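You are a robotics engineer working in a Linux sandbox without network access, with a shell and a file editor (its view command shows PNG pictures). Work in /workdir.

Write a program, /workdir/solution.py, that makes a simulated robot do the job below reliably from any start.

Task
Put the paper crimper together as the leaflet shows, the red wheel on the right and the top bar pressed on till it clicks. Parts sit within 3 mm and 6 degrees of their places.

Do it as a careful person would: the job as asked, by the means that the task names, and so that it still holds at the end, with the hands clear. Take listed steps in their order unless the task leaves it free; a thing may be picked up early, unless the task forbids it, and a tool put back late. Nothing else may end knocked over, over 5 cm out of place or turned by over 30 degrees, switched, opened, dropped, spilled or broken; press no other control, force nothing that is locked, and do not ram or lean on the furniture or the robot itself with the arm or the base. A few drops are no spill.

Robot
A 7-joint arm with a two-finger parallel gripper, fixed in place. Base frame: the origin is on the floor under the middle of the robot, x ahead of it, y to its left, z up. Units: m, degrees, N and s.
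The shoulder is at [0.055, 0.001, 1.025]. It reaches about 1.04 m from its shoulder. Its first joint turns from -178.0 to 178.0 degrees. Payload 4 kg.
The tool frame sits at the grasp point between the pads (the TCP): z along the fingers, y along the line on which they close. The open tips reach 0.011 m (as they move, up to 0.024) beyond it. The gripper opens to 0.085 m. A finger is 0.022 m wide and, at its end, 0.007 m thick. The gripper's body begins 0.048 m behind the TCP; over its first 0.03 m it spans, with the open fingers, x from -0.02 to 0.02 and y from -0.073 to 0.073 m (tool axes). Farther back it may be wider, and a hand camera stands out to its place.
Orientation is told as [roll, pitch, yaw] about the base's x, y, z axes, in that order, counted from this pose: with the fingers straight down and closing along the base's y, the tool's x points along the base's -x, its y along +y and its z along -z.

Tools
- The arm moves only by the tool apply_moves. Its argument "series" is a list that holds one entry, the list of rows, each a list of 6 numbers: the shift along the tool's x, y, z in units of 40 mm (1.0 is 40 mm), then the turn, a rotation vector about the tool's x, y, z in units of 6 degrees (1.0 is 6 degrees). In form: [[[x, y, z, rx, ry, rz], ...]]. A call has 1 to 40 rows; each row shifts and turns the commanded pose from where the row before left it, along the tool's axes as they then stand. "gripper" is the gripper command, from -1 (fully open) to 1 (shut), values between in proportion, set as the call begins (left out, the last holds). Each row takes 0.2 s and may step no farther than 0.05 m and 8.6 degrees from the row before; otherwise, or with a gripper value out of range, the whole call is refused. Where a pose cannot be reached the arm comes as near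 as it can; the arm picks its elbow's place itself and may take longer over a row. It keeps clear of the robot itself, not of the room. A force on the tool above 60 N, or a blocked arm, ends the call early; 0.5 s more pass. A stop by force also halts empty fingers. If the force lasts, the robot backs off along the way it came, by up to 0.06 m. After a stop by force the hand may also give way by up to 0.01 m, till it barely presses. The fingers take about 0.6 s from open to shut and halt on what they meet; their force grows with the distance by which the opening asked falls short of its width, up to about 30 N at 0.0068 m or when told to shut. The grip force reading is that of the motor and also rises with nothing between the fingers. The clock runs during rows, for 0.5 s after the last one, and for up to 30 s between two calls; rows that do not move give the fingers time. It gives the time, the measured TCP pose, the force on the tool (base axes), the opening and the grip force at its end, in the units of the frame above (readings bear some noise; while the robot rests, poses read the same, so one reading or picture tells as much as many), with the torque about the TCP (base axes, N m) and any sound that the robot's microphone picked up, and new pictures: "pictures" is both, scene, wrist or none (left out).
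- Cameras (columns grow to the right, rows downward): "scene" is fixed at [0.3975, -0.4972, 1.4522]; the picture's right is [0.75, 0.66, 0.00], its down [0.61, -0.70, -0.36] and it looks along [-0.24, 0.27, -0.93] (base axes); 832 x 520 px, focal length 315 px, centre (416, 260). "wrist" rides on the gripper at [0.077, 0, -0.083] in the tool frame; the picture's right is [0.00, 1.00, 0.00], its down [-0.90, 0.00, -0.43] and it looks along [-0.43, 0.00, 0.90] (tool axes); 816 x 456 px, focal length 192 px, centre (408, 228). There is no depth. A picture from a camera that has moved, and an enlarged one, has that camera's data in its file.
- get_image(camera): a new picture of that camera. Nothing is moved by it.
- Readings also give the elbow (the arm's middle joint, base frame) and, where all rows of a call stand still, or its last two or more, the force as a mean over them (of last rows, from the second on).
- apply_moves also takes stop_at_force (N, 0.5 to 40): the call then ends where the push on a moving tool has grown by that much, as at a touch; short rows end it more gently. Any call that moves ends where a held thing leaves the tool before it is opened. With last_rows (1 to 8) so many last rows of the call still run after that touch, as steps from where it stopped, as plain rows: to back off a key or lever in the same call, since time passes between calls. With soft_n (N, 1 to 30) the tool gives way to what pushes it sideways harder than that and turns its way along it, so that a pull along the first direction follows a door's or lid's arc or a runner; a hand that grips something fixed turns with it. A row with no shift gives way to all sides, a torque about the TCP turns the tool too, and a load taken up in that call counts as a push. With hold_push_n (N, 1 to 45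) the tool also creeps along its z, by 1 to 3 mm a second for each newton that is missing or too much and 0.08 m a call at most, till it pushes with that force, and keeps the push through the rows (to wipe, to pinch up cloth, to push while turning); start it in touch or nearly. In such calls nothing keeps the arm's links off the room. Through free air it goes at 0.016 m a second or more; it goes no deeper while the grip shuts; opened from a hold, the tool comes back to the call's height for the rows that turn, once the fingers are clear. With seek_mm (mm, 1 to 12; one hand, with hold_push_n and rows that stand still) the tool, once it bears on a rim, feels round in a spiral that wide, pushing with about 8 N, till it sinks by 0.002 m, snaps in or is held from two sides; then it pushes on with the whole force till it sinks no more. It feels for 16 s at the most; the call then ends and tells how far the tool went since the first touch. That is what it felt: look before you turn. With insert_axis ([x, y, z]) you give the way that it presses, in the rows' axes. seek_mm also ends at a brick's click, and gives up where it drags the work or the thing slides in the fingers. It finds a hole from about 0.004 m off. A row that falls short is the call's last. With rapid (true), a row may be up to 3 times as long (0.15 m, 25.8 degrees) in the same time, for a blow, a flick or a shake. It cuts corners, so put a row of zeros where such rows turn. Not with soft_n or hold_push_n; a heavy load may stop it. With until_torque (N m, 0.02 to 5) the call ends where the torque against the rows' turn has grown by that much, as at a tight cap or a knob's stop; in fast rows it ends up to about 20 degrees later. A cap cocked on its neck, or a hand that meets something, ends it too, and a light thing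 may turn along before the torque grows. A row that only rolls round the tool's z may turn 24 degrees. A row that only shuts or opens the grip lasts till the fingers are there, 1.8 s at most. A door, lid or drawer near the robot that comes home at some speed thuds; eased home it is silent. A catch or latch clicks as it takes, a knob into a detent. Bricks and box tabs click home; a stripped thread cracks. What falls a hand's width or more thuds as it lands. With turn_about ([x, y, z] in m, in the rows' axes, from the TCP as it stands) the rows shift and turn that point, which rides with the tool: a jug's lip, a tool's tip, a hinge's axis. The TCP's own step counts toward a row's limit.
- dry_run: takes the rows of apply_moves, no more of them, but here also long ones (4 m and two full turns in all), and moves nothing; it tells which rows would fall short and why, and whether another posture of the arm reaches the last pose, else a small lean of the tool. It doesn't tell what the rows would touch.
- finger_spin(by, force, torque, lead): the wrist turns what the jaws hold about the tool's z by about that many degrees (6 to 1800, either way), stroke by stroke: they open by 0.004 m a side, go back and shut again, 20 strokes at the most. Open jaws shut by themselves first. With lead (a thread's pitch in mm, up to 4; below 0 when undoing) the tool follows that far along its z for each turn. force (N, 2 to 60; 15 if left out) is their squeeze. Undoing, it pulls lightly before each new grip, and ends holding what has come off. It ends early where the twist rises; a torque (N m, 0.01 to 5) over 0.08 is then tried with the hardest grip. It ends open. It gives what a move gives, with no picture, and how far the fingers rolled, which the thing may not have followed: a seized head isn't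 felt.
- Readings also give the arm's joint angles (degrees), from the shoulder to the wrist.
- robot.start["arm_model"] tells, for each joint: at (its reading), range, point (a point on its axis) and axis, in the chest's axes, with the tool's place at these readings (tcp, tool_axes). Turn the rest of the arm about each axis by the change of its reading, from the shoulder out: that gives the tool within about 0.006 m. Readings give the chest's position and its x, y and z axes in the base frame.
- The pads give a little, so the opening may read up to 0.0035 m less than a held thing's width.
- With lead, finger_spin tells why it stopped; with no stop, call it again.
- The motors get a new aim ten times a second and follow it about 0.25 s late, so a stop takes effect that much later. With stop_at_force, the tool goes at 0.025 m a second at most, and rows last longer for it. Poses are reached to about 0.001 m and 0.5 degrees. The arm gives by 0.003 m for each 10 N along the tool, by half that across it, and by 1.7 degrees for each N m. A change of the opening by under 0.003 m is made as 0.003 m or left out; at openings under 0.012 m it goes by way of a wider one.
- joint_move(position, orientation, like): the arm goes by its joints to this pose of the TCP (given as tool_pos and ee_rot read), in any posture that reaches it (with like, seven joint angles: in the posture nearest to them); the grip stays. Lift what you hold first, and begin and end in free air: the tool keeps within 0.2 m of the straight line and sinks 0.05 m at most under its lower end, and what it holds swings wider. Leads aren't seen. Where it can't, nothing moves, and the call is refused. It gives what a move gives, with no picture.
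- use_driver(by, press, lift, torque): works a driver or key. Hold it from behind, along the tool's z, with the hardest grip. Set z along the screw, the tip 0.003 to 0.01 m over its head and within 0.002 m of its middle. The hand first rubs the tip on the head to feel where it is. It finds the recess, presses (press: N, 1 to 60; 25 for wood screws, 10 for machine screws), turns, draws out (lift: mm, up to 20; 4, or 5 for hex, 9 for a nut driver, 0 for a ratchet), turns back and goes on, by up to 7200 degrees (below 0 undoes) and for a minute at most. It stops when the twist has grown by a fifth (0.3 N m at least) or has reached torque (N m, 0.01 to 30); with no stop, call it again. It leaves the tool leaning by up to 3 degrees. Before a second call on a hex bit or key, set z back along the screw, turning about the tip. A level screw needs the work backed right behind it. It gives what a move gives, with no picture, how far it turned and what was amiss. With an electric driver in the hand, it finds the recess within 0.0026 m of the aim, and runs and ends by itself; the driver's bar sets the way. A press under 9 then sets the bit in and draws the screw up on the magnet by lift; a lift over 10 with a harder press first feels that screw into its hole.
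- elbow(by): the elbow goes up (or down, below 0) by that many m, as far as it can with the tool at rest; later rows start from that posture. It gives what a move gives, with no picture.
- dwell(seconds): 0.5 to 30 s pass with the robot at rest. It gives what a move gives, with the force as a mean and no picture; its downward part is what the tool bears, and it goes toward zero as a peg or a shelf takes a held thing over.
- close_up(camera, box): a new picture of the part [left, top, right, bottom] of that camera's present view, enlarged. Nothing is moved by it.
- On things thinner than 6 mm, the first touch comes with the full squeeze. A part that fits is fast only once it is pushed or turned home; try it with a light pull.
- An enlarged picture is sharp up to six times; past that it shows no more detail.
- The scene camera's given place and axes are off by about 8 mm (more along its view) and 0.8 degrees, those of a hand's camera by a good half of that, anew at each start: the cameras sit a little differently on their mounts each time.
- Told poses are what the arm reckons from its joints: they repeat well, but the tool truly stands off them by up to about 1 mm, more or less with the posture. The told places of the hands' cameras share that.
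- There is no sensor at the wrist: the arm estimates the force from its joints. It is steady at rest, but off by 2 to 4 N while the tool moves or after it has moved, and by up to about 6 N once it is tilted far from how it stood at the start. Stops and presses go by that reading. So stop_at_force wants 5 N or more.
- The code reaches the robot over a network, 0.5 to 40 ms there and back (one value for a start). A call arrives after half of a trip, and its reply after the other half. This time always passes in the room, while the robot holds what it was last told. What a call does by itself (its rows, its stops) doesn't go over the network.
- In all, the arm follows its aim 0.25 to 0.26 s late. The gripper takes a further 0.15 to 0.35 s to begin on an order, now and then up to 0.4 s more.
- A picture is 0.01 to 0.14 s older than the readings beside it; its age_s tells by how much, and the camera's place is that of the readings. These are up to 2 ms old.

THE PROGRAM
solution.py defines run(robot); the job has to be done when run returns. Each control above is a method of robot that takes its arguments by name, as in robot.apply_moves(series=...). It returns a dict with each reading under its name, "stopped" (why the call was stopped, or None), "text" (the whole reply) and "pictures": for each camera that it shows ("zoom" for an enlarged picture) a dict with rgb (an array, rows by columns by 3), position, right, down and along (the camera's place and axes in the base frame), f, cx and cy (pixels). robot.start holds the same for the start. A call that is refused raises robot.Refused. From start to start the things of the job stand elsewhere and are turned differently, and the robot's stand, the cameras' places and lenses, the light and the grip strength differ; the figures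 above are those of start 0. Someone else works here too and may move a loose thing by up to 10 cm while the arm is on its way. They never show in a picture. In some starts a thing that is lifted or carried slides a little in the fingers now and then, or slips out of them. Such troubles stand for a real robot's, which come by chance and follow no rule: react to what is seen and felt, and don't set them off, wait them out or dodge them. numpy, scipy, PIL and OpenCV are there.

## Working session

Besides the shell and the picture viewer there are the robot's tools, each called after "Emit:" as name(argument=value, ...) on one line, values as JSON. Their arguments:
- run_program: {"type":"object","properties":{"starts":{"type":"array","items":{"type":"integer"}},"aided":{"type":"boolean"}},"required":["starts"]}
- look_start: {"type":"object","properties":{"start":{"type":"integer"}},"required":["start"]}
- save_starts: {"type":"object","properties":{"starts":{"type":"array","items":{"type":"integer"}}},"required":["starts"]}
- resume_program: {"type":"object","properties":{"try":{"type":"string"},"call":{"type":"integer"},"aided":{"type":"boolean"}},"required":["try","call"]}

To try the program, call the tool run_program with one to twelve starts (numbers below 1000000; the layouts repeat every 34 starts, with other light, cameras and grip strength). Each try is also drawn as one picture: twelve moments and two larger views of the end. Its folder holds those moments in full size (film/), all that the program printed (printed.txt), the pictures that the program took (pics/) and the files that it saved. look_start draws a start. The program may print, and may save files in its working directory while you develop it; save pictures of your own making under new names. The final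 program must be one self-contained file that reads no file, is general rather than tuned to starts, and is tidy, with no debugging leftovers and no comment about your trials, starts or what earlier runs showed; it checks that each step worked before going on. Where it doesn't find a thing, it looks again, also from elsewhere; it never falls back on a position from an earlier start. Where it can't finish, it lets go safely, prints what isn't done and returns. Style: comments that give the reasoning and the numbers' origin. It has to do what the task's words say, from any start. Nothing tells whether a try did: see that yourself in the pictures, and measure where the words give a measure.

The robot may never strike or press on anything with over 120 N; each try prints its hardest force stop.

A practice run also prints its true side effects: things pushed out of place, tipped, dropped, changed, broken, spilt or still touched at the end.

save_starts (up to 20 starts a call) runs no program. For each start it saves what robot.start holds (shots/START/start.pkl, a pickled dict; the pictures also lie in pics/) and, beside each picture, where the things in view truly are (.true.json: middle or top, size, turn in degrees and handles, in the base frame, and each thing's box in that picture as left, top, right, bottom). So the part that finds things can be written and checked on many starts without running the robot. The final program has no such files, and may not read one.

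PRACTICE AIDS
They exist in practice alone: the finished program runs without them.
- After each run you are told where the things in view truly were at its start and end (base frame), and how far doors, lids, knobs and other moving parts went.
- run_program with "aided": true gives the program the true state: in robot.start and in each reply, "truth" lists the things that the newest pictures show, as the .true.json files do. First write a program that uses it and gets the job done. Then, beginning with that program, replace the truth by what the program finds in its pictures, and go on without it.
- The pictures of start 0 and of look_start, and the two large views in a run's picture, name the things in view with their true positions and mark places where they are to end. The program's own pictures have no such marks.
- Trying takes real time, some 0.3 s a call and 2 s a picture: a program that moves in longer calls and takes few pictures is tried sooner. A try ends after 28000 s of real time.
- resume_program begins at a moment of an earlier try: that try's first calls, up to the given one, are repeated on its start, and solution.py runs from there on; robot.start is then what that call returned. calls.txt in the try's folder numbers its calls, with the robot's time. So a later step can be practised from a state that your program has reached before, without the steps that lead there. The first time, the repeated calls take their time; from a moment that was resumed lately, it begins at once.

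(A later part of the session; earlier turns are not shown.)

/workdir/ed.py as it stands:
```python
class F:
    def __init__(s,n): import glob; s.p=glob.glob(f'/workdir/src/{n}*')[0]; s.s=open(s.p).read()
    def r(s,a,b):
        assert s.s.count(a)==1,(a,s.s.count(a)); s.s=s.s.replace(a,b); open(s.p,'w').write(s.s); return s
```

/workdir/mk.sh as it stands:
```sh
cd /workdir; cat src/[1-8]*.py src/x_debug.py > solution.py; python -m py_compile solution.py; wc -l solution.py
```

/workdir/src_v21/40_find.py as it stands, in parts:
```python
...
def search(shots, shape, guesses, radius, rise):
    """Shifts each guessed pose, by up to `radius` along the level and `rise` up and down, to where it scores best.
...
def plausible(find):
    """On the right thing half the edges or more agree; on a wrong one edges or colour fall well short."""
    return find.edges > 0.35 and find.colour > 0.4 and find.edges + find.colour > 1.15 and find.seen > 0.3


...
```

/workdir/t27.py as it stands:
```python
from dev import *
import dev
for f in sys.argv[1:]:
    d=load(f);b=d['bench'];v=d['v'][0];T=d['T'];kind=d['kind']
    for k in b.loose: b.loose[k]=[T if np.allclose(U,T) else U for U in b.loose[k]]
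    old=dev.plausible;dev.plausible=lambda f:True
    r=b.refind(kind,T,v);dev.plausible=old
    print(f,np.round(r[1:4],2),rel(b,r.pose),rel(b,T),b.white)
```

View /workdir/v/b.jpg

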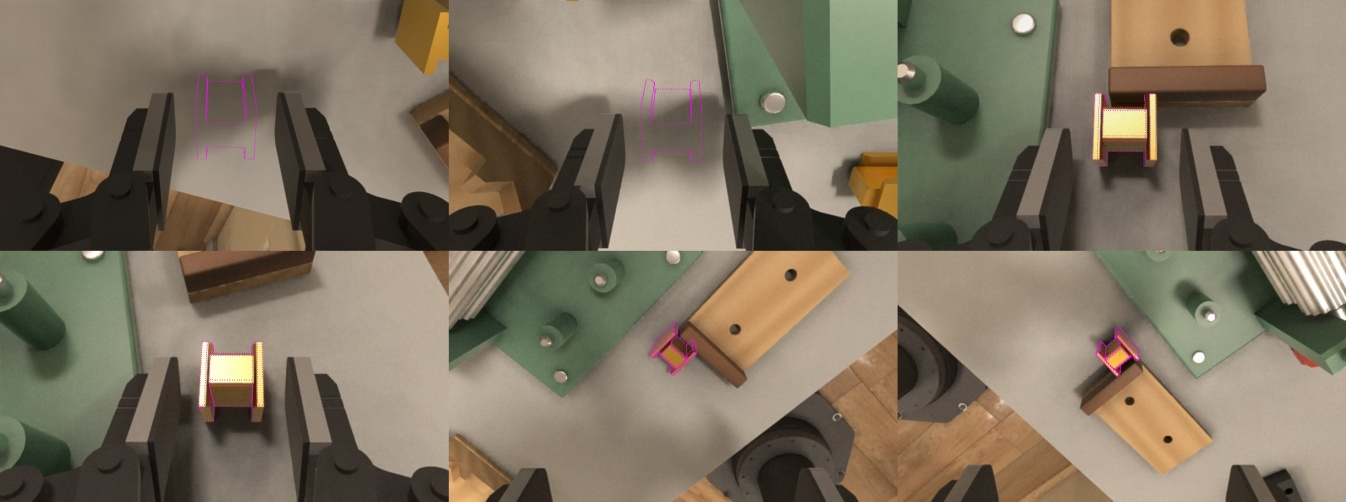

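```bash
cd /workdir && python - <<'EOF'
import re,glob,collections,numpy as np
R=collections.defaultdict(list)
for f in glob.glob('runs/0[12][0-9]_*/log.txt'):
    if int(f[5:8])<17: continue
    for l in open(f):
        m=re.search(r'\] (refind \w+|hold FAIL|hold|seated \w+|INSPECT \w+).*? e(\d\.\d\d) c(\d\.\d\d) s(\d\.\d\d)',l)
        if m: R[m[1]].append((*map(float,m.groups()[1:]),f[5:-8]))
for k,v in sorted(R.items()):
    a=np.array([x[:3] for x in v]);print(k,len(v),'e',np.percentile(a[:,0],[0,2,50]),'c',np.percentile(a[:,1],[0,2,50]),'sum',np.percentile(a[:,0]+a[:,1],[0,2]).round(2),'s',a[:,2].min())
print(R['hold FAIL'],R['seated False'])
EOF
python t27.py $(for f in runs/01[789]_*/log.txt runs/02*/log.txt; do grep -oP "refind [a-z -]+ None d\K\d+" $f | while read n; do ls $(dirname $f)/k${n}_refind.pkl 2>/dev/null; done; done) 2>&1 | cut -c6-60
```

```text
INSPECT bearing 12 e [0.38   0.3954 0.6   ] c [0.   0.   0.15] sum [0.38 0.4 ] s 0.07
INSPECT feed 21 e [0.8  0.8  0.89] c [0.9   0.924 0.97 ] sum [1.7  1.72] s 1.0
INSPECT plain 23 e [0.64   0.6444 0.77  ] c [0.75   0.7588 0.85  ] sum [1.42 1.42] s 0.33
INSPECT red 33 e [0.44   0.4912 0.7   ] c [0.62   0.6584 0.77  ] sum [1.13 1.2 ] s 0.23
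INSPECT top 21 e [0.66  0.668 0.8  ] c [0.89  0.894 0.93 ] sum [1.57 1.58] s 0.94
hold 795 e [0.49 0.54 0.84] c [0.41 0.69 0.94] sum [1.33 1.43] s 0.61
refind bearing 537 e [0.62 0.75 0.97] c [0.43 0.65 0.94] sum [1.18 1.54] s 0.31
refind feed 132 e [0.67   0.7524 0.915 ] c [0.96 0.96 0.99] sum [1.67 1.73] s 0.81
refind plain 117 e [0.37 0.48 0.68] c [0.7    0.7532 0.93  ] sum [1.32 1.37] s 0.96
refind red 118 e [0.38  0.42  0.595] c [0.6    0.8034 0.9   ] sum [1.24 1.3 ] s 0.77
refind top 223 e [0.41   0.5788 0.84  ] c [0.52   0.6688 0.98  ] sum [1.25 1.39] s 0.32
seated False 1 e [0.98 0.98 0.98] c [0.89 0.89 0.89] sum [1.87 1.87] s 0.82
seated True 307 e [0.46   0.5724 0.88  ] c [0.76   0.8412 0.93  ] sum [1.35 1.45] s 0.52
[] [(0.98, 0.89, 0.82, '019_start7')]
018_start12/k06_refind.pkl [0.52 0.85 0.97] [-286.8 -64
018_start19/k04_refind.pkl [0.5  0.81 0.87] [-253.1 -89
018_start19/k13_refind.pkl [0.65 0.88 1.  ] [-248.1 -25
018_start19/k22_refind.pkl [0.26 0.   0.98] [-100.2 -66
018_start20/k17_refind.pkl [0.96 0.89 1.  ] [-179.4 9.6
018_start20/k20_refind.pkl [0.96 0.89 1.  ] [-179.4 9.6
018_start20/k29_refind.pkl [0.96 0.86 1.  ] [-179.4 9.8
018_start20/k38_refind.pkl [0.96 0.89 1.  ] [-179.5 9.7
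018_start20/k47_refind.pkl [0.96 0.89 1.  ] [-179.5 9.8
018_start20/k56_refind.pkl [0.96 0.88 1.  ] [-179.3 9.6
018_start20/k65_refind.pkl [0.96 0.88 1.  ] [-179.4 9.7
018_start20/k74_refind.pkl [0.96 0.9  1.  ] [-179.3 9.6
018_start20/k83_refind.pkl [0.95 0.89 1.  ] [-179.4 9.7
018_start20/k92_refind.pkl [0.96 0.88 1.  ] [-179.3 9.8
018_start20/k101_refind.pkl [0.96 0.85 1.  ] [-179.3 9.
018_start20/k110_refind.pkl [0.95 0.62 1.  ] [-179.3 9.
018_start20/k119_refind.pkl [0.96 0.9  1.  ] [-179.3 9.
018_start20/k128_refind.pkl [0.96 0.82 1.  ] [-179.3 9.
018_start9/k12_refind.pkl [0.51 0.94 1.  ] [-229.7 -48.
018_start9/k15_refind.pkl [0.62 0.96 1.  ] [-229.9 -48.
019_start24/k24_refind.pkl [0.12 0.15 0.79] [108.2 -84.
019_start29/k44_refind.pkl [0.15 0.   1.  ] [-26.6 -170
019_start32/k23_refind.pkl [0.06 0.   1.  ] [200.2 -39.
019_start33/k30_refind.pkl [0.33 0.9  1.  ] [168.7 0.4 
019_start33/k34_refind.pkl [0.44 0.58 0.84] [148.5 3.0 
021_start35/k22_refind.pkl [0.95 0.39 1.  ] [-59.1 -91.
021_start36/k19_refind.pkl [0.2  0.   0.83] [50.4 -158.
021_start37/k19_refind.pkl [0.22 0.21 0.12] [-98.1 15.8
022_start7/k24_refind.pkl [0.37 0.   0.94] [-254.2 -147
023_start4/k43_refind.pkl [0.95 0.36 1.  ] [-50.0 -140.
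023_start7/k29_refind.pkl [1.   0.99 0.26] [-1.7 -22.4 
023_start9/k74_refind.pkl [0.23 0.88 0.97] [136.0 -76.6
024_start2/k193_refind.pkl [0.62 0.32 0.03] [1.4 66.1 1
024_start2/k214_refind.pkl [0.93 0.98 0.14] [2.7 63.8 3
024_start2/k228_refind.pkl [0.92 0.98 0.15] [4.7 63.3 4
024_start2/k242_refind.pkl [0.88 0.63 0.18] [9.2 61.6 5
024_start2/k249_refind.pkl [0.64 0.96 0.12] [-6.3 65.7 
024_start2/k270_refind.pkl [0.89 0.64 0.18] [8.4 63.5 3
024_start5/k38_refind.pkl [0.99 0.93 0.19] [-10.0 -25.9
024_start5/k64_refind.pkl [1.   0.98 0.12] [-31.1 -19.6
024_start9/k60_refind.pkl [0.09 0.   1.  ] [-33.0 -143.
025_start2/k24_refind.pkl [0.13 0.   1.  ] [103.9 -141.
025_start5/k46_refind.pkl [0.63 0.47 1.  ] [13.1 -105.5
025_start5/k60_refind.pkl [0.65 0.45 1.  ] [-13.4 -107.
025_start9/k34_refind.pkl [0.27 0.   0.95] [-76.1 -59.1
```

```bash
cd /workdir && python - <<'EOF'
from ed import F
f=F('40')
f.r('''def spun(stance''','''def confirms(find):
    """Where a thing is expected, good edges make up for weak colour: in the hand's shade brass is as brown as wood."""
    return plausible(find) or (find.edges > 0.6 and find.colour > 0.25 and find.seen > 0.3)


def spun(stance''')
f=F('60')
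f.r("        return find if plausible(find) else None\n","        return find if confirms(find) else None\n")
f.r("or not plausible(best):\n                best = slid\n        return best if plausible(best) else None","or not confirms(best):\n                best = slid\n        return best if confirms(best) else None")
f=F('80')
f.r("return plausible(find) and self.in_place","return confirms(find) and self.in_place")
f.r("# Parts lie, and fall, within 0.4 m of the frame;","# Parts lie, and fall, within 0.45 m of the frame;")
EOF
sh mk.sh
```

```text
2251 solution.py
```

Emit:
run_program(starts=[46,47,48,49,50,51,52,53,54,55,56,57])

```text
start 46: the program ran to its end; ended at 232 s after 119 calls; force stops 0; side effects: none; picture: runs/026_start46/film.png
truly, at the start (base frame, m): red-wheeled roller middle [0.327, 0.389, 0.767], turned 81.0 degrees; plain fluted roller middle [0.383, 0.422, 0.767], turned 63.0 degrees; bearing block middle [0.533, 0.173, 0.752], turned 151.0 degrees; bearing block middle [0.531, 0.092, 0.752], turned 141.0 degrees; feed plate middle [0.612, 0.064, 0.75], turned -91.0 degrees; top bar middle [0.682, 0.147, 0.746], turned 130.0 degrees; door middle [0.369, -0.581, 0.999], turned to 0.0 degrees (shut 0.0, open 100.0)
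truly, at the end (base frame, m): red-wheeled roller middle [0.567, 0.284, 0.774], turned 45.0 degrees; plain fluted roller middle [0.561, 0.291, 0.798], turned -135.0 degrees; bearing block middle [0.521, 0.33, 0.815], turned 135.0 degrees; bearing block middle [0.6, 0.251, 0.815], turned 135.0 degrees; feed plate middle [0.527, 0.257, 0.788], turned -45.0 degrees; top bar middle [0.56, 0.291, 0.834], turned 135.0 degrees; crimper leaflet middle [0.732, 0.31, 0.88], turned -50.0 degrees; roller rest middle [0.353, 0.411, 0.754], turned -69.0 degrees; spindle middle [0.178, 0.497, 0.764], turned -45.0 degrees; spindle rest middle [0.182, 0.493, 0.752], turned -45.0 degrees
truly, parts that move: door turns from 0 (shut) to 100 (open) degrees: 0 at the start, 0 to 0 on the way, 0 at the end
The crimper is put together, and the top bar has clicked.
 ['snap']

start 47: the program ran to its end; ended at 236 s after 120 calls; force stops 0; side effects: none; picture: runs/026_start47/film.png
truly, at the start (base frame, m): red-wheeled roller middle [0.407, 0.412, 0.767], turned -167.0 degrees; plain fluted roller middle [0.467, 0.438, 0.767], turned -166.0 degrees; bearing block middle [0.518, 0.341, 0.752], turned -41.0 degrees; bearing block middle [0.773, 0.274, 0.752], turned -91.0 degrees; feed plate middle [0.675, 0.118, 0.75], turned 121.0 degrees; top bar middle [0.729, 0.202, 0.746], turned -44.0 degrees; roller rest middle [0.436, 0.43, 0.754], turned -76.0 degrees
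truly, at the end (base frame, m): red-wheeled roller middle [0.603, 0.39, 0.774], turned -135.0 degrees; plain fluted roller middle [0.596, 0.397, 0.798], turned 45.0 degrees; bearing block middle [0.556, 0.437, 0.815], turned -45.0 degrees; bearing block middle [0.635, 0.358, 0.815], turned -45.0 degrees; feed plate middle [0.562, 0.363, 0.788], turned -45.0 degrees; top bar middle [0.595, 0.397, 0.834], turned -45.0 degrees; crimper leaflet middle [0.638, 0.54, 0.88], turned -38.0 degrees; roller rest middle [0.435, 0.43, 0.754], turned -76.0 degrees; spindle middle [0.213, 0.603, 0.764], turned -45.0 degrees; spindle rest middle [0.217, 0.599, 0.752], turned -45.0 degrees
The crimper is put together, and the top bar has clicked.
feel ['snap']

start 48: the program ran to its end; ended at 230 s after 119 calls; force stops 0; side effects: none; picture: runs/026_start48/film.png
truly, at the start (base frame, m): red-wheeled roller middle [0.382, 0.443, 0.767], turned 137.0 degrees; plain fluted roller middle [0.386, 0.508, 0.767], turned 119.0 degrees; bearing block middle [0.498, 0.503, 0.752], turned 15.0 degrees; bearing block middle [0.558, 0.302, 0.752], turned -155.0 degrees; feed plate middle [0.583, 0.218, 0.75], turned 60.0 degrees; top bar middle [0.714, 0.226, 0.746], turned 139.0 degrees
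truly, at the end (base frame, m): red-wheeled roller middle [0.603, 0.39, 0.774], turned 45.0 degrees; plain fluted roller middle [0.595, 0.397, 0.798], turned 45.0 degrees; bearing block middle [0.556, 0.437, 0.815], turned -45.0 degrees; bearing block middle [0.635, 0.358, 0.815], turned 135.0 degrees; feed plate middle [0.561, 0.364, 0.788], turned -45.0 degrees; top bar middle [0.595, 0.397, 0.834], turned 135.0 degrees; crimper leaflet middle [0.699, 0.496, 0.88], turned -45.0 degrees; roller rest middle [0.379, 0.478, 0.754], turned -13.0 degrees; spindle middle [0.213, 0.603, 0.764], turned -45.0 degrees; spindle rest middle [0.217, 0.599, 0.752], turned -45.0 degrees
The crimper is put together, and the top bar has clicked.
 ['snap']

start 49: the program ran to its end; ended at 479 s after 206 calls; force stops 0; side effects: none; picture: runs/026_start49/film.png
truly, at the start (base frame, m): red-wheeled roller middle [0.308, 0.533, 0.767], turned 117.0 degrees; plain fluted roller middle [0.334, 0.593, 0.767], turned 99.0 degrees; bearing block middle [0.368, 0.382, 0.752], turned 89.0 degrees; bearing block middle [0.288, 0.436, 0.752], turned -91.0 degrees; feed plate middle [0.499, 0.278, 0.75], turned 173.0 degrees; top bar middle [0.599, 0.188, 0.746], turned 74.0 degrees
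truly, at the end (base frame, m): red-wheeled roller middle [0.497, 0.425, 0.774], turned 45.0 degrees; plain fluted roller middle [0.489, 0.433, 0.798], turned 45.0 degrees; bearing block middle [0.45, 0.472, 0.815], turned 135.0 degrees; bearing block middle [0.529, 0.393, 0.815], turned -45.0 degrees; feed plate middle [0.456, 0.399, 0.788], turned -45.0 degrees; top bar middle [0.489, 0.433, 0.834], turned 135.0 degrees; crimper leaflet middle [0.571, 0.564, 0.88], turned -45.0 degrees; roller rest middle [0.317, 0.567, 0.754], turned -33.0 degrees; spindle middle [0.107, 0.639, 0.764], turned -45.0 degrees
The crimper is put together, and the top bar has clicked.
stopped on the way; id(beari 1.0); aside(beari) x3; rough; id(beari -1.0); slid(beari); the part is gone ['snap']

start 50: the program ran to its end; ended at 328 s after 152 calls; force stops 0; side effects: none; picture: runs/026_start50/film.png
truly, at the start (base frame, m): red-wheeled roller middle [0.414, 0.385, 0.767], turned 116.0 degrees; plain fluted roller middle [0.44, 0.444, 0.767], turned 98.0 degrees; bearing block middle [0.479, 0.237, 0.752], turned 107.0 degrees; bearing block middle [0.795, 0.12, 0.752], turned -62.0 degrees; feed plate middle [0.633, 0.008, 0.75], turned -69.0 degrees; top bar middle [0.68, 0.148, 0.746], turned -132.0 degrees; roller rest middle [0.422, 0.418, 0.754], turned -34.0 degrees; spindle middle [0.177, 0.497, 0.764], turned -45.0 degrees; spindle rest middle [0.182, 0.493, 0.752], turned -45.0 degrees; crimper leaflet middle [0.663, 0.405, 0.88], turned -44.0 degrees
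truly, at the end (base frame, m): red-wheeled roller middle [0.568, 0.283, 0.774], turned 45.0 degrees; plain fluted roller middle [0.56, 0.291, 0.798], turned -135.0 degrees; bearing block middle [0.52, 0.331, 0.815], turned 135.0 degrees; bearing block middle [0.6, 0.251, 0.815], turned -45.0 degrees; feed plate middle [0.526, 0.258, 0.788], turned -45.0 degrees; top bar middle [0.56, 0.291, 0.834], turned 135.0 degrees; crimper leaflet middle [0.663, 0.405, 0.88], turned -44.0 degrees; roller rest middle [0.422, 0.417, 0.754], turned -34.0 degrees; spindle middle [0.177, 0.497, 0.764], turned -45.0 degrees; spindle rest middle [0.182, 0.493, 0.752], turned -45.0 degrees
The crimper is put together, and the top bar has clicked.
he part was not lifted; id(beari 0.8); aside(beari); slid(top b) ['snap']

start 51: the program ran to its end; ended at 248 s after 134 calls; force stops 0; side effects: none; picture: runs/026_start51/film.png
truly, at the start (base frame, m): red-wheeled roller middle [0.32, 0.482, 0.767], turned 124.0 degrees; plain fluted roller middle [0.338, 0.545, 0.767], turned 106.0 degrees; bearing block middle [0.45, 0.441, 0.752], turned 154.0 degrees; bearing block middle [0.753, 0.253, 0.752], turned 85.0 degrees; feed plate middle [0.648, 0.161, 0.75], turned 143.0 degrees; top bar middle [0.601, 0.329, 0.746], turned -135.0 degrees; roller rest middle [0.324, 0.516, 0.754], turned -26.0 degrees; crimper leaflet middle [0.647, 0.553, 0.88], turned -46.0 degrees
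truly, at the end (base frame, m): red-wheeled roller middle [0.568, 0.426, 0.774], turned -135.0 degrees; plain fluted roller middle [0.56, 0.432, 0.798], turned 45.0 degrees; bearing block middle [0.52, 0.472, 0.815], turned 135.0 degrees; bearing block middle [0.6, 0.393, 0.815], turned 135.0 degrees; feed plate middle [0.526, 0.399, 0.788], turned -45.0 degrees; top bar middle [0.56, 0.433, 0.834], turned 135.0 degrees; crimper leaflet middle [0.647, 0.553, 0.88], turned -46.0 degrees; roller rest middle [0.324, 0.515, 0.754], turned -26.0 degrees; spindle middle [0.177, 0.639, 0.764], turned -45.0 degrees; spindle rest middle [0.182, 0.634, 0.752], turned -45.0 degrees
The crimper is put together, and the top bar has clicked.
aside(top b) ['snap']

start 52: the program ran to its end; ended at 243 s after 120 calls; force stops 0; side effects: none; picture: runs/026_start52/film.png
truly, at the start (base frame, m): red-wheeled roller middle [0.351, 0.465, 0.767], turned 117.0 degrees; plain fluted roller middle [0.376, 0.525, 0.767], turned 99.0 degrees; bearing block middle [0.44, 0.55, 0.752], turned 13.0 degrees; bearing block middle [0.436, 0.331, 0.752], turned 141.0 degrees; feed plate middle [0.639, 0.166, 0.75], turned -92.0 degrees; top bar middle [0.664, 0.303, 0.746], turned -40.0 degrees
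truly, at the end (base frame, m): red-wheeled roller middle [0.567, 0.425, 0.774], turned 45.0 degrees; plain fluted roller middle [0.56, 0.433, 0.798], turned -135.0 degrees; bearing block middle [0.52, 0.472, 0.815], turned -45.0 degrees; bearing block middle [0.6, 0.393, 0.815], turned 135.0 degrees; feed plate middle [0.526, 0.399, 0.788], turned -45.0 degrees; top bar middle [0.56, 0.433, 0.834], turned -45.0 degrees; crimper leaflet middle [0.688, 0.503, 0.88], turned -46.0 degrees; roller rest middle [0.359, 0.498, 0.754], turned -33.0 degrees; spindle middle [0.177, 0.639, 0.764], turned -45.0 degrees; spindle rest middle [0.182, 0.634, 0.752], turned -45.0 degrees
The crimper is put together, and the top bar has clicked.
 ['snap']

start 53: the program ran to its end; ended at 279 s after 142 calls; force stops 0; side effects: none; picture: runs/026_start53/film.png
truly, at the start (base frame, m): red-wheeled roller middle [0.36, 0.576, 0.767], turned 100.0 degrees; plain fluted roller middle [0.402, 0.626, 0.767], turned 82.0 degrees; bearing block middle [0.486, 0.496, 0.752], turned 68.0 degrees; bearing block middle [0.29, 0.564, 0.752], turned -128.0 degrees; feed plate middle [0.642, 0.345, 0.75], turned -152.0 degrees; top bar middle [0.732, 0.212, 0.746], turned 175.0 degrees
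truly, at the end (base frame, m): red-wheeled roller middle [0.603, 0.461, 0.774], turned 45.0 degrees; plain fluted roller middle [0.596, 0.468, 0.798], turned 45.0 degrees; bearing block middle [0.556, 0.507, 0.815], turned 135.0 degrees; bearing block middle [0.635, 0.428, 0.815], turned 135.0 degrees; feed plate middle [0.562, 0.434, 0.788], turned -45.0 degrees; top bar middle [0.595, 0.468, 0.834], turned 135.0 degrees; crimper leaflet middle [0.702, 0.574, 0.88], turned -45.0 degrees; roller rest middle [0.377, 0.604, 0.754], turned -50.0 degrees; spindle middle [0.213, 0.674, 0.764], turned -45.0 degrees; spindle rest middle [0.217, 0.67, 0.752], turned -45.0 degrees
The crimper is put together, and the top bar has clicked.
the part is gone; aside(feed ) ['snap']

start 54: the program ran to its end; ended at 300 s after 138 calls; force stops 0; side effects: none; picture: runs/026_start54/film.png
truly, at the start (base frame, m): red-wheeled roller middle [0.473, -0.352, 0.767], turned -1.0 degrees; plain fluted roller middle [0.514, -0.402, 0.767], turned -19.0 degrees; bearing block middle [0.503, -0.499, 0.752], turned 115.0 degrees; bearing block middle [0.566, -0.441, 0.752], turned -46.0 degrees; feed plate middle [0.226, -0.594, 0.75], turned 125.0 degrees; top bar middle [0.324, -0.653, 0.746], turned -125.0 degrees; roller rest middle [0.498, -0.374, 0.754], turned -151.0 degrees; spindle middle [0.639, -0.177, 0.764], turned -135.0 degrees
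truly, at the end (base frame, m): red-wheeled roller middle [0.425, -0.567, 0.774], turned -45.0 degrees; plain fluted roller middle [0.432, -0.56, 0.798], turned 135.0 degrees; bearing block middle [0.393, -0.6, 0.815], turned 45.0 degrees; bearing block middle [0.472, -0.52, 0.815], turned -135.0 degrees; feed plate middle [0.399, -0.525, 0.788], turned -135.0 degrees; top bar middle [0.433, -0.56, 0.834], turned 45.0 degrees; crimper leaflet middle [0.538, -0.663, 0.88], turned -133.0 degrees; roller rest middle [0.498, -0.374, 0.754], turned -151.0 degrees; spindle middle [0.639, -0.177, 0.764], turned -135.0 degrees
The crimper is put together, and the top bar has clicked.
aside(top b); feel x2; slid(top b) ['snap']

start 55: the program ran to its end; ended at 250 s after 123 calls; force stops 0; side effects: none; picture: runs/026_start55/film.png
truly, at the start (base frame, m): red-wheeled roller middle [0.305, 0.573, 0.767], turned 93.0 degrees; plain fluted roller middle [0.353, 0.616, 0.767], turned 75.0 degrees; bearing block middle [0.448, 0.514, 0.752], turned 33.0 degrees; bearing block middle [0.495, 0.432, 0.752], turned 133.0 degrees; feed plate middle [0.414, 0.437, 0.75], turned 43.0 degrees; top bar middle [0.623, 0.355, 0.746], turned -70.0 degrees
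truly, at the end (base frame, m): red-wheeled roller middle [0.568, 0.496, 0.774], turned 45.0 degrees; plain fluted roller middle [0.56, 0.503, 0.798], turned 45.0 degrees; bearing block middle [0.52, 0.543, 0.815], turned 135.0 degrees; bearing block middle [0.599, 0.464, 0.815], turned 135.0 degrees; feed plate middle [0.526, 0.47, 0.788], turned -45.0 degrees; top bar middle [0.56, 0.503, 0.834], turned -45.0 degrees; crimper leaflet middle [0.73, 0.536, 0.88], turned -41.0 degrees; roller rest middle [0.327, 0.599, 0.754], turned -57.0 degrees; spindle middle [0.178, 0.709, 0.764], turned -45.0 degrees
The crimper is put together, and the top bar has clicked.
 ['snap']

start 56: the program ran to its end; ended at 414 s after 189 calls; force stops 0; side effects: none; picture: runs/026_start56/film.png
truly, at the start (base frame, m): red-wheeled roller middle [0.373, 0.432, 0.767], turned 110.0 degrees; plain fluted roller middle [0.406, 0.488, 0.767], turned 92.0 degrees; bearing block middle [0.509, 0.335, 0.752], turned 31.0 degrees; bearing block middle [0.484, 0.488, 0.752], turned -128.0 degrees; feed plate middle [0.572, 0.228, 0.75], turned 58.0 degrees; top bar middle [0.709, 0.239, 0.746], turned -30.0 degrees; spindle middle [0.213, 0.603, 0.764], turned -45.0 degrees; spindle rest middle [0.217, 0.599, 0.752], turned -45.0 degrees; roller rest middle [0.385, 0.463, 0.754], turned -40.0 degrees; red end knob middle [0.101, 0.708, 0.749], turned 45.0 degrees; dispenser stand middle [0.214, 0.752, 0.772], turned -45.0 degrees
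truly, at the end (base frame, m): red-wheeled roller middle [0.603, 0.389, 0.774], turned 45.0 degrees; plain fluted roller middle [0.596, 0.398, 0.798], turned -135.0 degrees; bearing block middle [0.556, 0.437, 0.815], turned -45.0 degrees; bearing block middle [0.635, 0.358, 0.815], turned 135.0 degrees; feed plate middle [0.561, 0.364, 0.788], turned -45.0 degrees; top bar middle [0.595, 0.397, 0.834], turned -45.0 degrees; crimper leaflet middle [0.776, 0.413, 0.88], turned -45.0 degrees; roller rest middle [0.385, 0.463, 0.754], turned -39.0 degrees; spindle middle [0.213, 0.603, 0.764], turned -45.0 degrees
The crimper is put together, and the top bar has clicked.
he part was not lifted; id(beari 1.0); id(beari -0.0); aside(beari) x2; stopped on the way; id(beari 0.0); slid(beari) ['snap']

start 57: the program ran to its end; ended at 297 s after 154 calls; force stops 0; side effects: none; picture: runs/026_start57/film.png
truly, at the start (base frame, m): red-wheeled roller middle [0.376, 0.548, 0.767], turned 122.0 degrees; plain fluted roller middle [0.396, 0.61, 0.767], turned 104.0 degrees; bearing block middle [0.617, 0.165, 0.752], turned -73.0 degrees; bearing block middle [0.503, 0.308, 0.752], turned 10.0 degrees; feed plate middle [0.595, 0.266, 0.75], turned 125.0 degrees; top bar middle [0.771, 0.241, 0.746], turned 10.0 degrees; crimper leaflet middle [0.657, 0.556, 0.88], turned -44.0 degrees; roller rest middle [0.382, 0.581, 0.754], turned -28.0 degrees
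truly, at the end (base frame, m): red-wheeled roller middle [0.567, 0.425, 0.774], turned 45.0 degrees; plain fluted roller middle [0.56, 0.433, 0.798], turned 45.0 degrees; bearing block middle [0.6, 0.393, 0.815], turned -45.0 degrees; bearing block middle [0.52, 0.472, 0.815], turned -45.0 degrees; feed plate middle [0.526, 0.399, 0.788], turned -45.0 degrees; top bar middle [0.56, 0.433, 0.834], turned -45.0 degrees; crimper leaflet middle [0.657, 0.556, 0.88], turned -44.0 degrees; roller rest middle [0.382, 0.582, 0.754], turned -28.0 degrees
The crimper is put together, and the top bar has clicked.
stopped on the way; id(beari 1.0); aside(feed ) ['snap']
```

View /workdir/runs/026_start54/film.png

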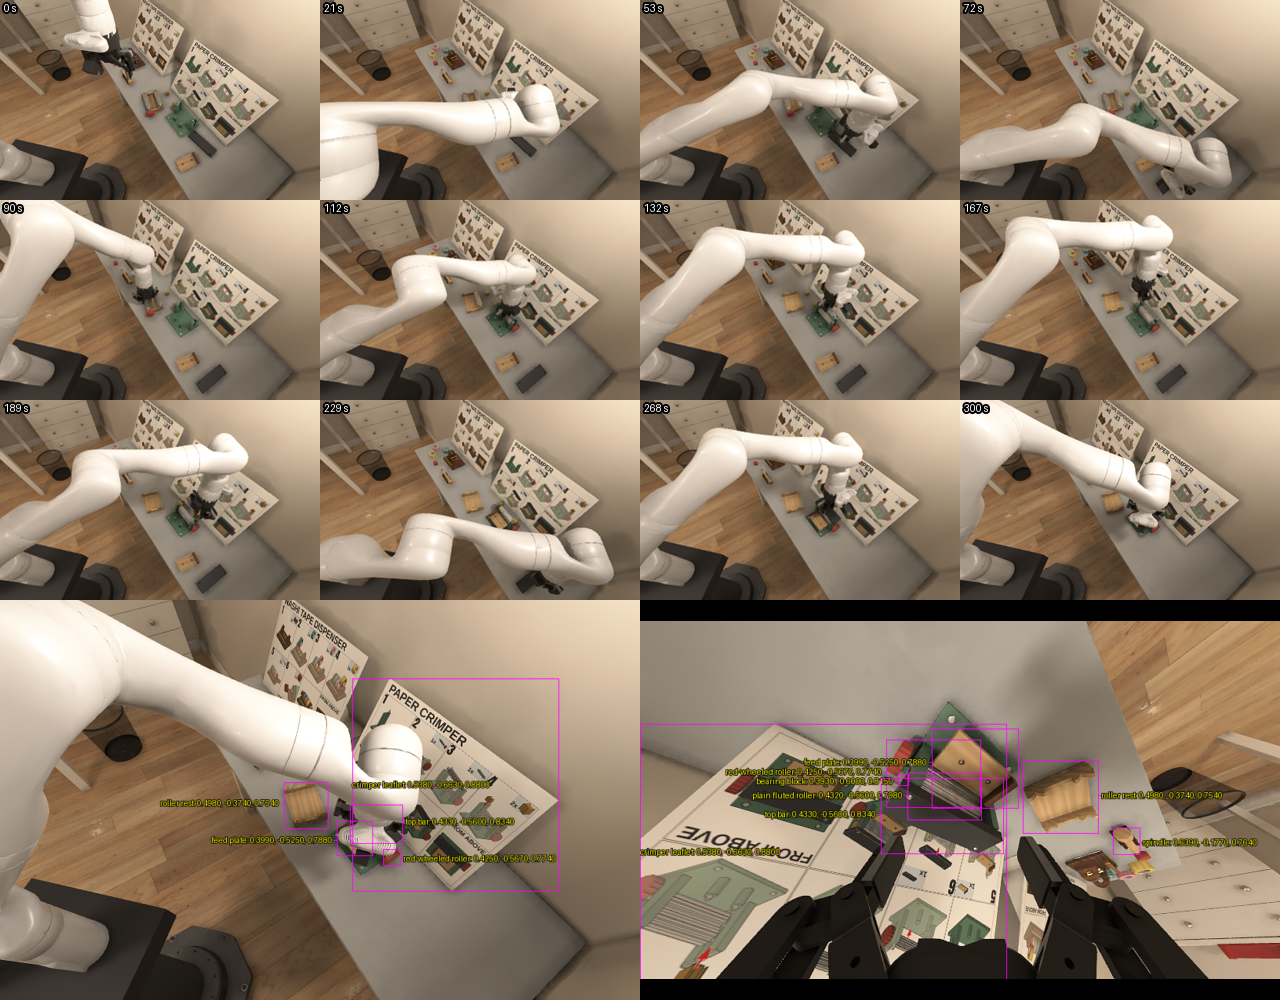

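```bash
cd /workdir && cp -r src src_v26 && for s in 47 54; do grep -B7 -A3 "FEEL" runs/026_start$s/log.txt | cut -c1-165 | grep -v "hold e"; echo; done; python -m pyflakes --version; python -m pycodestyle --version; cat src/[1-8]*.py | awk 'length>120' | wc -l
```

```text
[204s c46]   move True [-0.4 0.8 145.0|0.1 0.1 -179.8] gap 44.0 F [-0.8, -0.4, -1.8] j [ 32  59 -13  41  11  81 -86]   
[206s c46]   move True [0.1 0.9 132.1|0.1 0.1 179.7] gap 44.0 F [-0.6, 1.3, -1.0] j [ 32  59 -13  43  11  79 -86]   
[207s c46]   move True [1.0 0.9 129.7|0.1 0.1 179.7] gap 44.0 F [-0.6, 1.6, -1.2] j [ 32  60 -13  43  11  79 -86]   
[209s c46]   move False [0.1 0.9 124.4|0.0 -0.1 179.9] gap 44.0 F [1.3, -0.3, 0.3] j [ 32  60 -13  43  11  78 -86] stopped in row 5: the force on the tool changed by
[209s c46] PUT [0.2 0.1 88.5|-0.0 -0.0 -180.0] short 12.2
[212s c46] FEEL [0.3 0.4 113.3|0.1 -0.1 179.9] stopped in row 2: it sank and bears again, or is held from two sides; the commanded pose is now the measured one
[214s c46]   move None [0.2 0.3 113.2|0.1 -0.1 179.9] gap 52.0 F [0.9, 1.4, -1.5] j [ 32  60 -12  44  11  76 -86]   
[215s c46]   move True [0.0 0.9 153.2|0.1 -0.0 179.9] gap 52.0 F [-0.6, 0.2, -1.7] j [ 33  59 -12  40  10  82 -86]   
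[215s c46] seated True e0.87 c0.98 s1.00 [-0.1 0.4 90.0|-0.0 0.3 -179.9] d32

[214s c50]   move True [-41.5 -47.6 99.8|-0.0 -0.2 -90.4] gap 8.9 F [-0.7, -1.5, -0.2] j [-53  52   1  62  -1  66   9]   
[215s c50]   move True [-40.9 -46.6 87.7|-0.0 -0.2 -89.9] gap 8.9 F [-0.6, -0.3, 1.1] j [-53  53   1  63  -1  64   9]   
[217s c51]   move True [-41.0 -46.5 84.5|-0.4 0.1 -89.9] gap 8.9 F [-0.7, -1.0, 0.4] j [-54  54   0  63  -1  64   9]   
[218s c51]   move False [-41.0 -45.7 78.5|-0.1 0.3 -90.0] gap 9.2 F [-0.1, -0.1, 1.2] j [-53  54   1  64  -1  62   9] stopped in row 5: the force on the tool changed
[218s c51] PUT [0.1 -47.6 37.9|-0.0 0.0 -0.0] short 6.3
[222s c51] FEEL [-41.9 -48.2 70.8|0.7 0.3 -90.1] stopped in row 2: it sank and bears again, or is held from two sides; the commanded pose is now the measured one
[223s c51]   move None [-41.9 -48.2 70.6|0.7 0.3 -90.1] gap 16.6 F [-1.9, -1.3, 1.5] j [-53  54   1  65   0  61   8]   
[225s c51]   move True [-42.1 -47.8 110.4|0.7 0.3 -90.1] gap 17.0 F [-0.8, -2.1, -0.1] j [-52  51   1  63   0  66   9]   
[225s c51] seated True e0.90 c0.96 s0.98 [0.0 -48.3 36.9|-0.0 0.1 -0.2] d31
--
[240s c51]   move True [-0.1 0.5 145.5|-0.1 -0.0 -179.7] gap 44.0 F [0.9, -1.7, -0.7] j [-52  59  14  39 -12  82 -73]   
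[247s c57]   move True [0.9 -0.1 138.4|0.2 0.4 179.8] gap 44.0 F [0.1, -1.5, -1.5] j [-52  60  14  40 -12  82 -74]   
[248s c57]   move True [-0.1 0.7 135.2|-0.2 0.7 179.8] gap 44.0 F [-0.3, -0.4, -1.0] j [-52  59  14  41 -12  80 -74]   
[250s c57]   move False [-0.2 0.4 128.5|-0.1 0.7 179.8] gap 44.0 F [-1.4, -0.2, -1.1] j [-52  60  14  42 -12  79 -74] stopped in row 5: the force on the tool changed
[250s c57] PUT [0.2 0.1 88.4|0.0 0.0 -0.2] short 10.9
[268s c57] FEEL [-0.4 0.2 118.4|0.3 1.0 -179.8] None
[270s c57]   move None [-0.4 0.2 118.7|0.4 1.0 -179.8] gap 52.5 F [0.2, -1.6, 0.6] j [-51  60  15  42 -12  79 -74]   
[271s c57]   move True [-3.0 -0.4 152.2|0.8 0.7 -178.8] gap 52.5 F [0.7, -1.3, 0.1] j [-52  60  15  38 -12  85 -73]   
[271s c58] seated True e0.85 c0.99 s1.00 [0.3 -0.2 89.2|-0.1 0.3 0.2] d36
38
python3.13: No module named pyflakes
python3.13: No module named pycodestyle
```

```bash
cd /workdir && awk 'length>120 {print FILENAME":"FNR": "$0}' src/[1-8]*.py; cat src/[1-8]*.py > /tmp/f.py; python - <<'EOF'
import ast,re,collections
src=open('/tmp/f.py').read();t=ast.parse(src)
cnt=collections.Counter(re.findall(r'[A-Za-z_]\w*',re.sub(r'(?s)""".*?"""','',re.sub(r'#.*','',src))))
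print([k for k,v in cnt.items() if v==1 and (re.search(r'(def|class|import) '+k+r'\b',src) or re.search(r'(?m)^\s*(self\.)?'+k+r' = ',src) or k.isupper())])
for fn in ast.walk(t):
    if isinstance(fn,ast.FunctionDef):
        st={n.id for n in ast.walk(fn) if isinstance(n,ast.Name) and isinstance(n.ctx,ast.Store)}|{a.arg for a in fn.args.args}
        ld={n.id for n in ast.walk(fn) if isinstance(n,ast.Name) and isinstance(n.ctx,ast.Load)}
        u=st-ld-{'_','self'}
        if u: print(fn.name,u)
EOF
```

```text
src/20_models.py:52:         pieces.append(stack((flange + (1.5 * s, 0), (-10, 10), 4.1), (flange, (-10, 10), 5.9), (flange, (-10, 10), 24.9)))
src/20_models.py:102:             0, 180 if self.twofold else 360, max(1, round((8 if self.twofold else 16) * np.sin(np.radians(tilt)))), endpoint=False)]
src/20_models.py:117:              [(0, 0, (-41.75, 0, 14.5), 8.5, 4.5), (8, 1, (-10, 0, 4), 50, 2), (16, 1, (20, 0, 4), 50, 2), (24, 2, (0, 0, 4), 8, 0)])
src/20_models.py:121:              + [(8, 1, (0, 0, 14.4), 20, 2), (30, 1, (0, 0, 18), 20, 1), (16, 2, (0, 0, 12.4), 24.9, 5)], twofold=True, count=2)
src/20_models.py:124:            [(0.6 * abs(x), 1, (x, 0, 6), 44, 4) for x in (0, -20, 20, -45, 45)] + [(10, 2, (0, 0, 6), 12, 0)], twofold=True)
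src/20_models.py:150: LEAFLETS = Shape([stack(((-1500, 0), (0, 300), -10), ((-1500, 0), (0, 300), 0), ((-1500, 0), (121, 300), 300))], spacing=500)
src/40_find.py:28:     Brass has a hue of 39 to 45 degrees, more where glare clips the red, and full glare is white; the woods have 15 to 33.
src/40_find.py:41:     return {"brass": np.maximum(ramp(hue, 35, 38.5) * np.maximum(ramp(sat, 0.4, 0.55), glare), shaded_brass) * ramp(hue, 100, 90),
src/40_find.py:46:             "narrow black": grey * ramp(val / np.clip(ndimage.grey_closing(val, int(0.07 * per_metre)), 1, table), 0.85, 0.6),
src/40_find.py:226:     votes = np.sort([view.sample(view.project(grid), colour) * view.inside(view.project(grid)) for view, colour in shots], 0)
src/40_find.py:268:         (near, shows), (far, shows_too) = (shade_at(view, covered, apply(T, grid + (s * width / 2, 0, 0))) for s in SIDES)
src/50_arm.py:114:         count = int(max(1, np.ceil(length / step), np.ceil((abs(spin) + np.degrees(np.linalg.norm(lean_b - lean_a))) / turn)))
src/60_bench.py:162:         """The Find of a fallen thing, from close views all round; it may lie any way up, on anything, or in its seat."""
src/60_bench.py:179:             finds += [polish(shots, kind.shape, find, things, **loosely) for find in sorted(finds, key=lambda find: -find.merit)[:4]]
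src/60_bench.py:196:         """The Find of the held part, or None. Between flat pads it can only slide along them and turn in their plane."""
src/60_bench.py:206:             x, edges = fit([Sighting(view, kind.shape, place, things)], [along * MM, 0, out * MM, 0, np.radians(turn), 0],
src/60_bench.py:212:             slid = max((fitted(*start, 8) for start in itertools.product((0, -5, 5), (0, 5, -5, 10), (0, -10, 10, -20, 20, -30, 30))),
src/60_bench.py:226:         walls = [-apply(inv(edge) @ T, shape.corners)[:, 0].max() for bearing, edge in self.edges.items() if bearing != FRONT]
src/70_plan.py:19:     Nothing turns out quite as planned, so plans keep more `spare` reach and room than is asked when they are carried out.
src/70_plan.py:85:         hidden = FRAME.hides(apply(in_frame @ T, shape.skin[::10]), (in_frame @ self.arm.camera_at(grip.tool))[:3, 3]).mean()
src/70_plan.py:90:         return sorted((grip for grip in map(self.opened, self.grips(kind, T)) if grip.cost < np.inf), key=lambda grip: grip.cost)
src/70_plan.py:99:         goals = [(cost + self.strain(goal @ inv(hold), rise), goal) for cost, goal in goals if self.handy(goal @ inv(hold), width)]
src/70_plan.py:117:                 grip = grip._replace(cost=grip.cost + self.landing(grip.hold, grip.width, self.seats(step), step.hover)[0])
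src/70_plan.py:129:             return min(self.bench.room(self.obstacles, grip.kind.shape, shifted(T, by + h * UP), 0.004) for h in heights)
src/70_plan.py:147:         for x, y, yaw in itertools.product(np.arange(-0.3, 0.31, 0.025), np.arange(-0.16, 0.01, 0.02), range(0, 360, 30)):
src/70_plan.py:155:                     cost = max(0, 50 - room / MM) + 0.5 * max(0, 60 - margin / MM) + 50 * np.linalg.norm(T[:3, 3] - near)
src/70_plan.py:162:         stances = [S @ turn for S in kind.stances if S is not IN_REST for turn in turns[:1 if abs(S[2, 2]) > 0.9 else 2]]
src/70_plan.py:228:         """(gain, direction, length) of straight slides that bring a thing into the open or into reach, the best first."""
src/70_plan.py:244:                 if inside < min(margin, 0.03) or bench.room(self.obstacles, kind.shape, shifted(T, d * length + 0.002 * UP)) < room - MM:
src/70_plan.py:269:             slides, heights = self.slides(kind, T), [h for h in points[:, 2].min() + (0.003, 0.0105) if h < middle[2] + 0.002]
src/70_plan.py:312:             presses.append((np.hypot(*lean) + 3 * np.linalg.norm(off) / MM + self.tried(tool) + self.strain(tool, LIFT), tool))
src/70_plan.py:316:                 if cost - 4 * gain / MM < best[0] and all(self.room(shifted(tool, s * by), 0) > MM for s in (1, 0.75, 0.5, 0.25)):
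src/80_job.py:93:                     finds = locate([(view, paint)], FRAME, spun(pose(TABLE_HEIGHT * UP), middle, spot, 360), radius, sink=0.01)
src/80_job.py:143:             complete = all(len(bench.loose[other]) == bench.wanted(other) for other in KINDS if other not in self.fallen)
src/80_job.py:178:             return sum(shape.hides(apply(inv(T), points), (inv(T) @ arm.camera_at(tool))[:3, 3]).sum() for shape, T in work)
src/80_job.py:253:             frame, edges = fit_lying([view], FRAME, bench.frame, [1.5, 1, 0.7, 0.5], others, slide=MM, spin=0.2, sink=0.3 * MM)
src/80_job.py:414:             # Short rows, since the stop comes a quarter of a second late; arm and stand give by up to 0.7 mm for each N.
src/80_job.py:428:         grip, T = min(plans, key=lambda plan: plan[0].cost + 200 * distance(plan[1], bench.frame @ step.seat) if plan[0] else np.inf)
['numpy', 'INTER_LINEAR', 'BORDER_REPLICATE', 'COLOR_RGB2HSV', 'INTER_AREA', 'BORDER_CONSTANT', 'TM_CCORR', 'run']
search_closely {'arm'}
try_step {'arm'}
```

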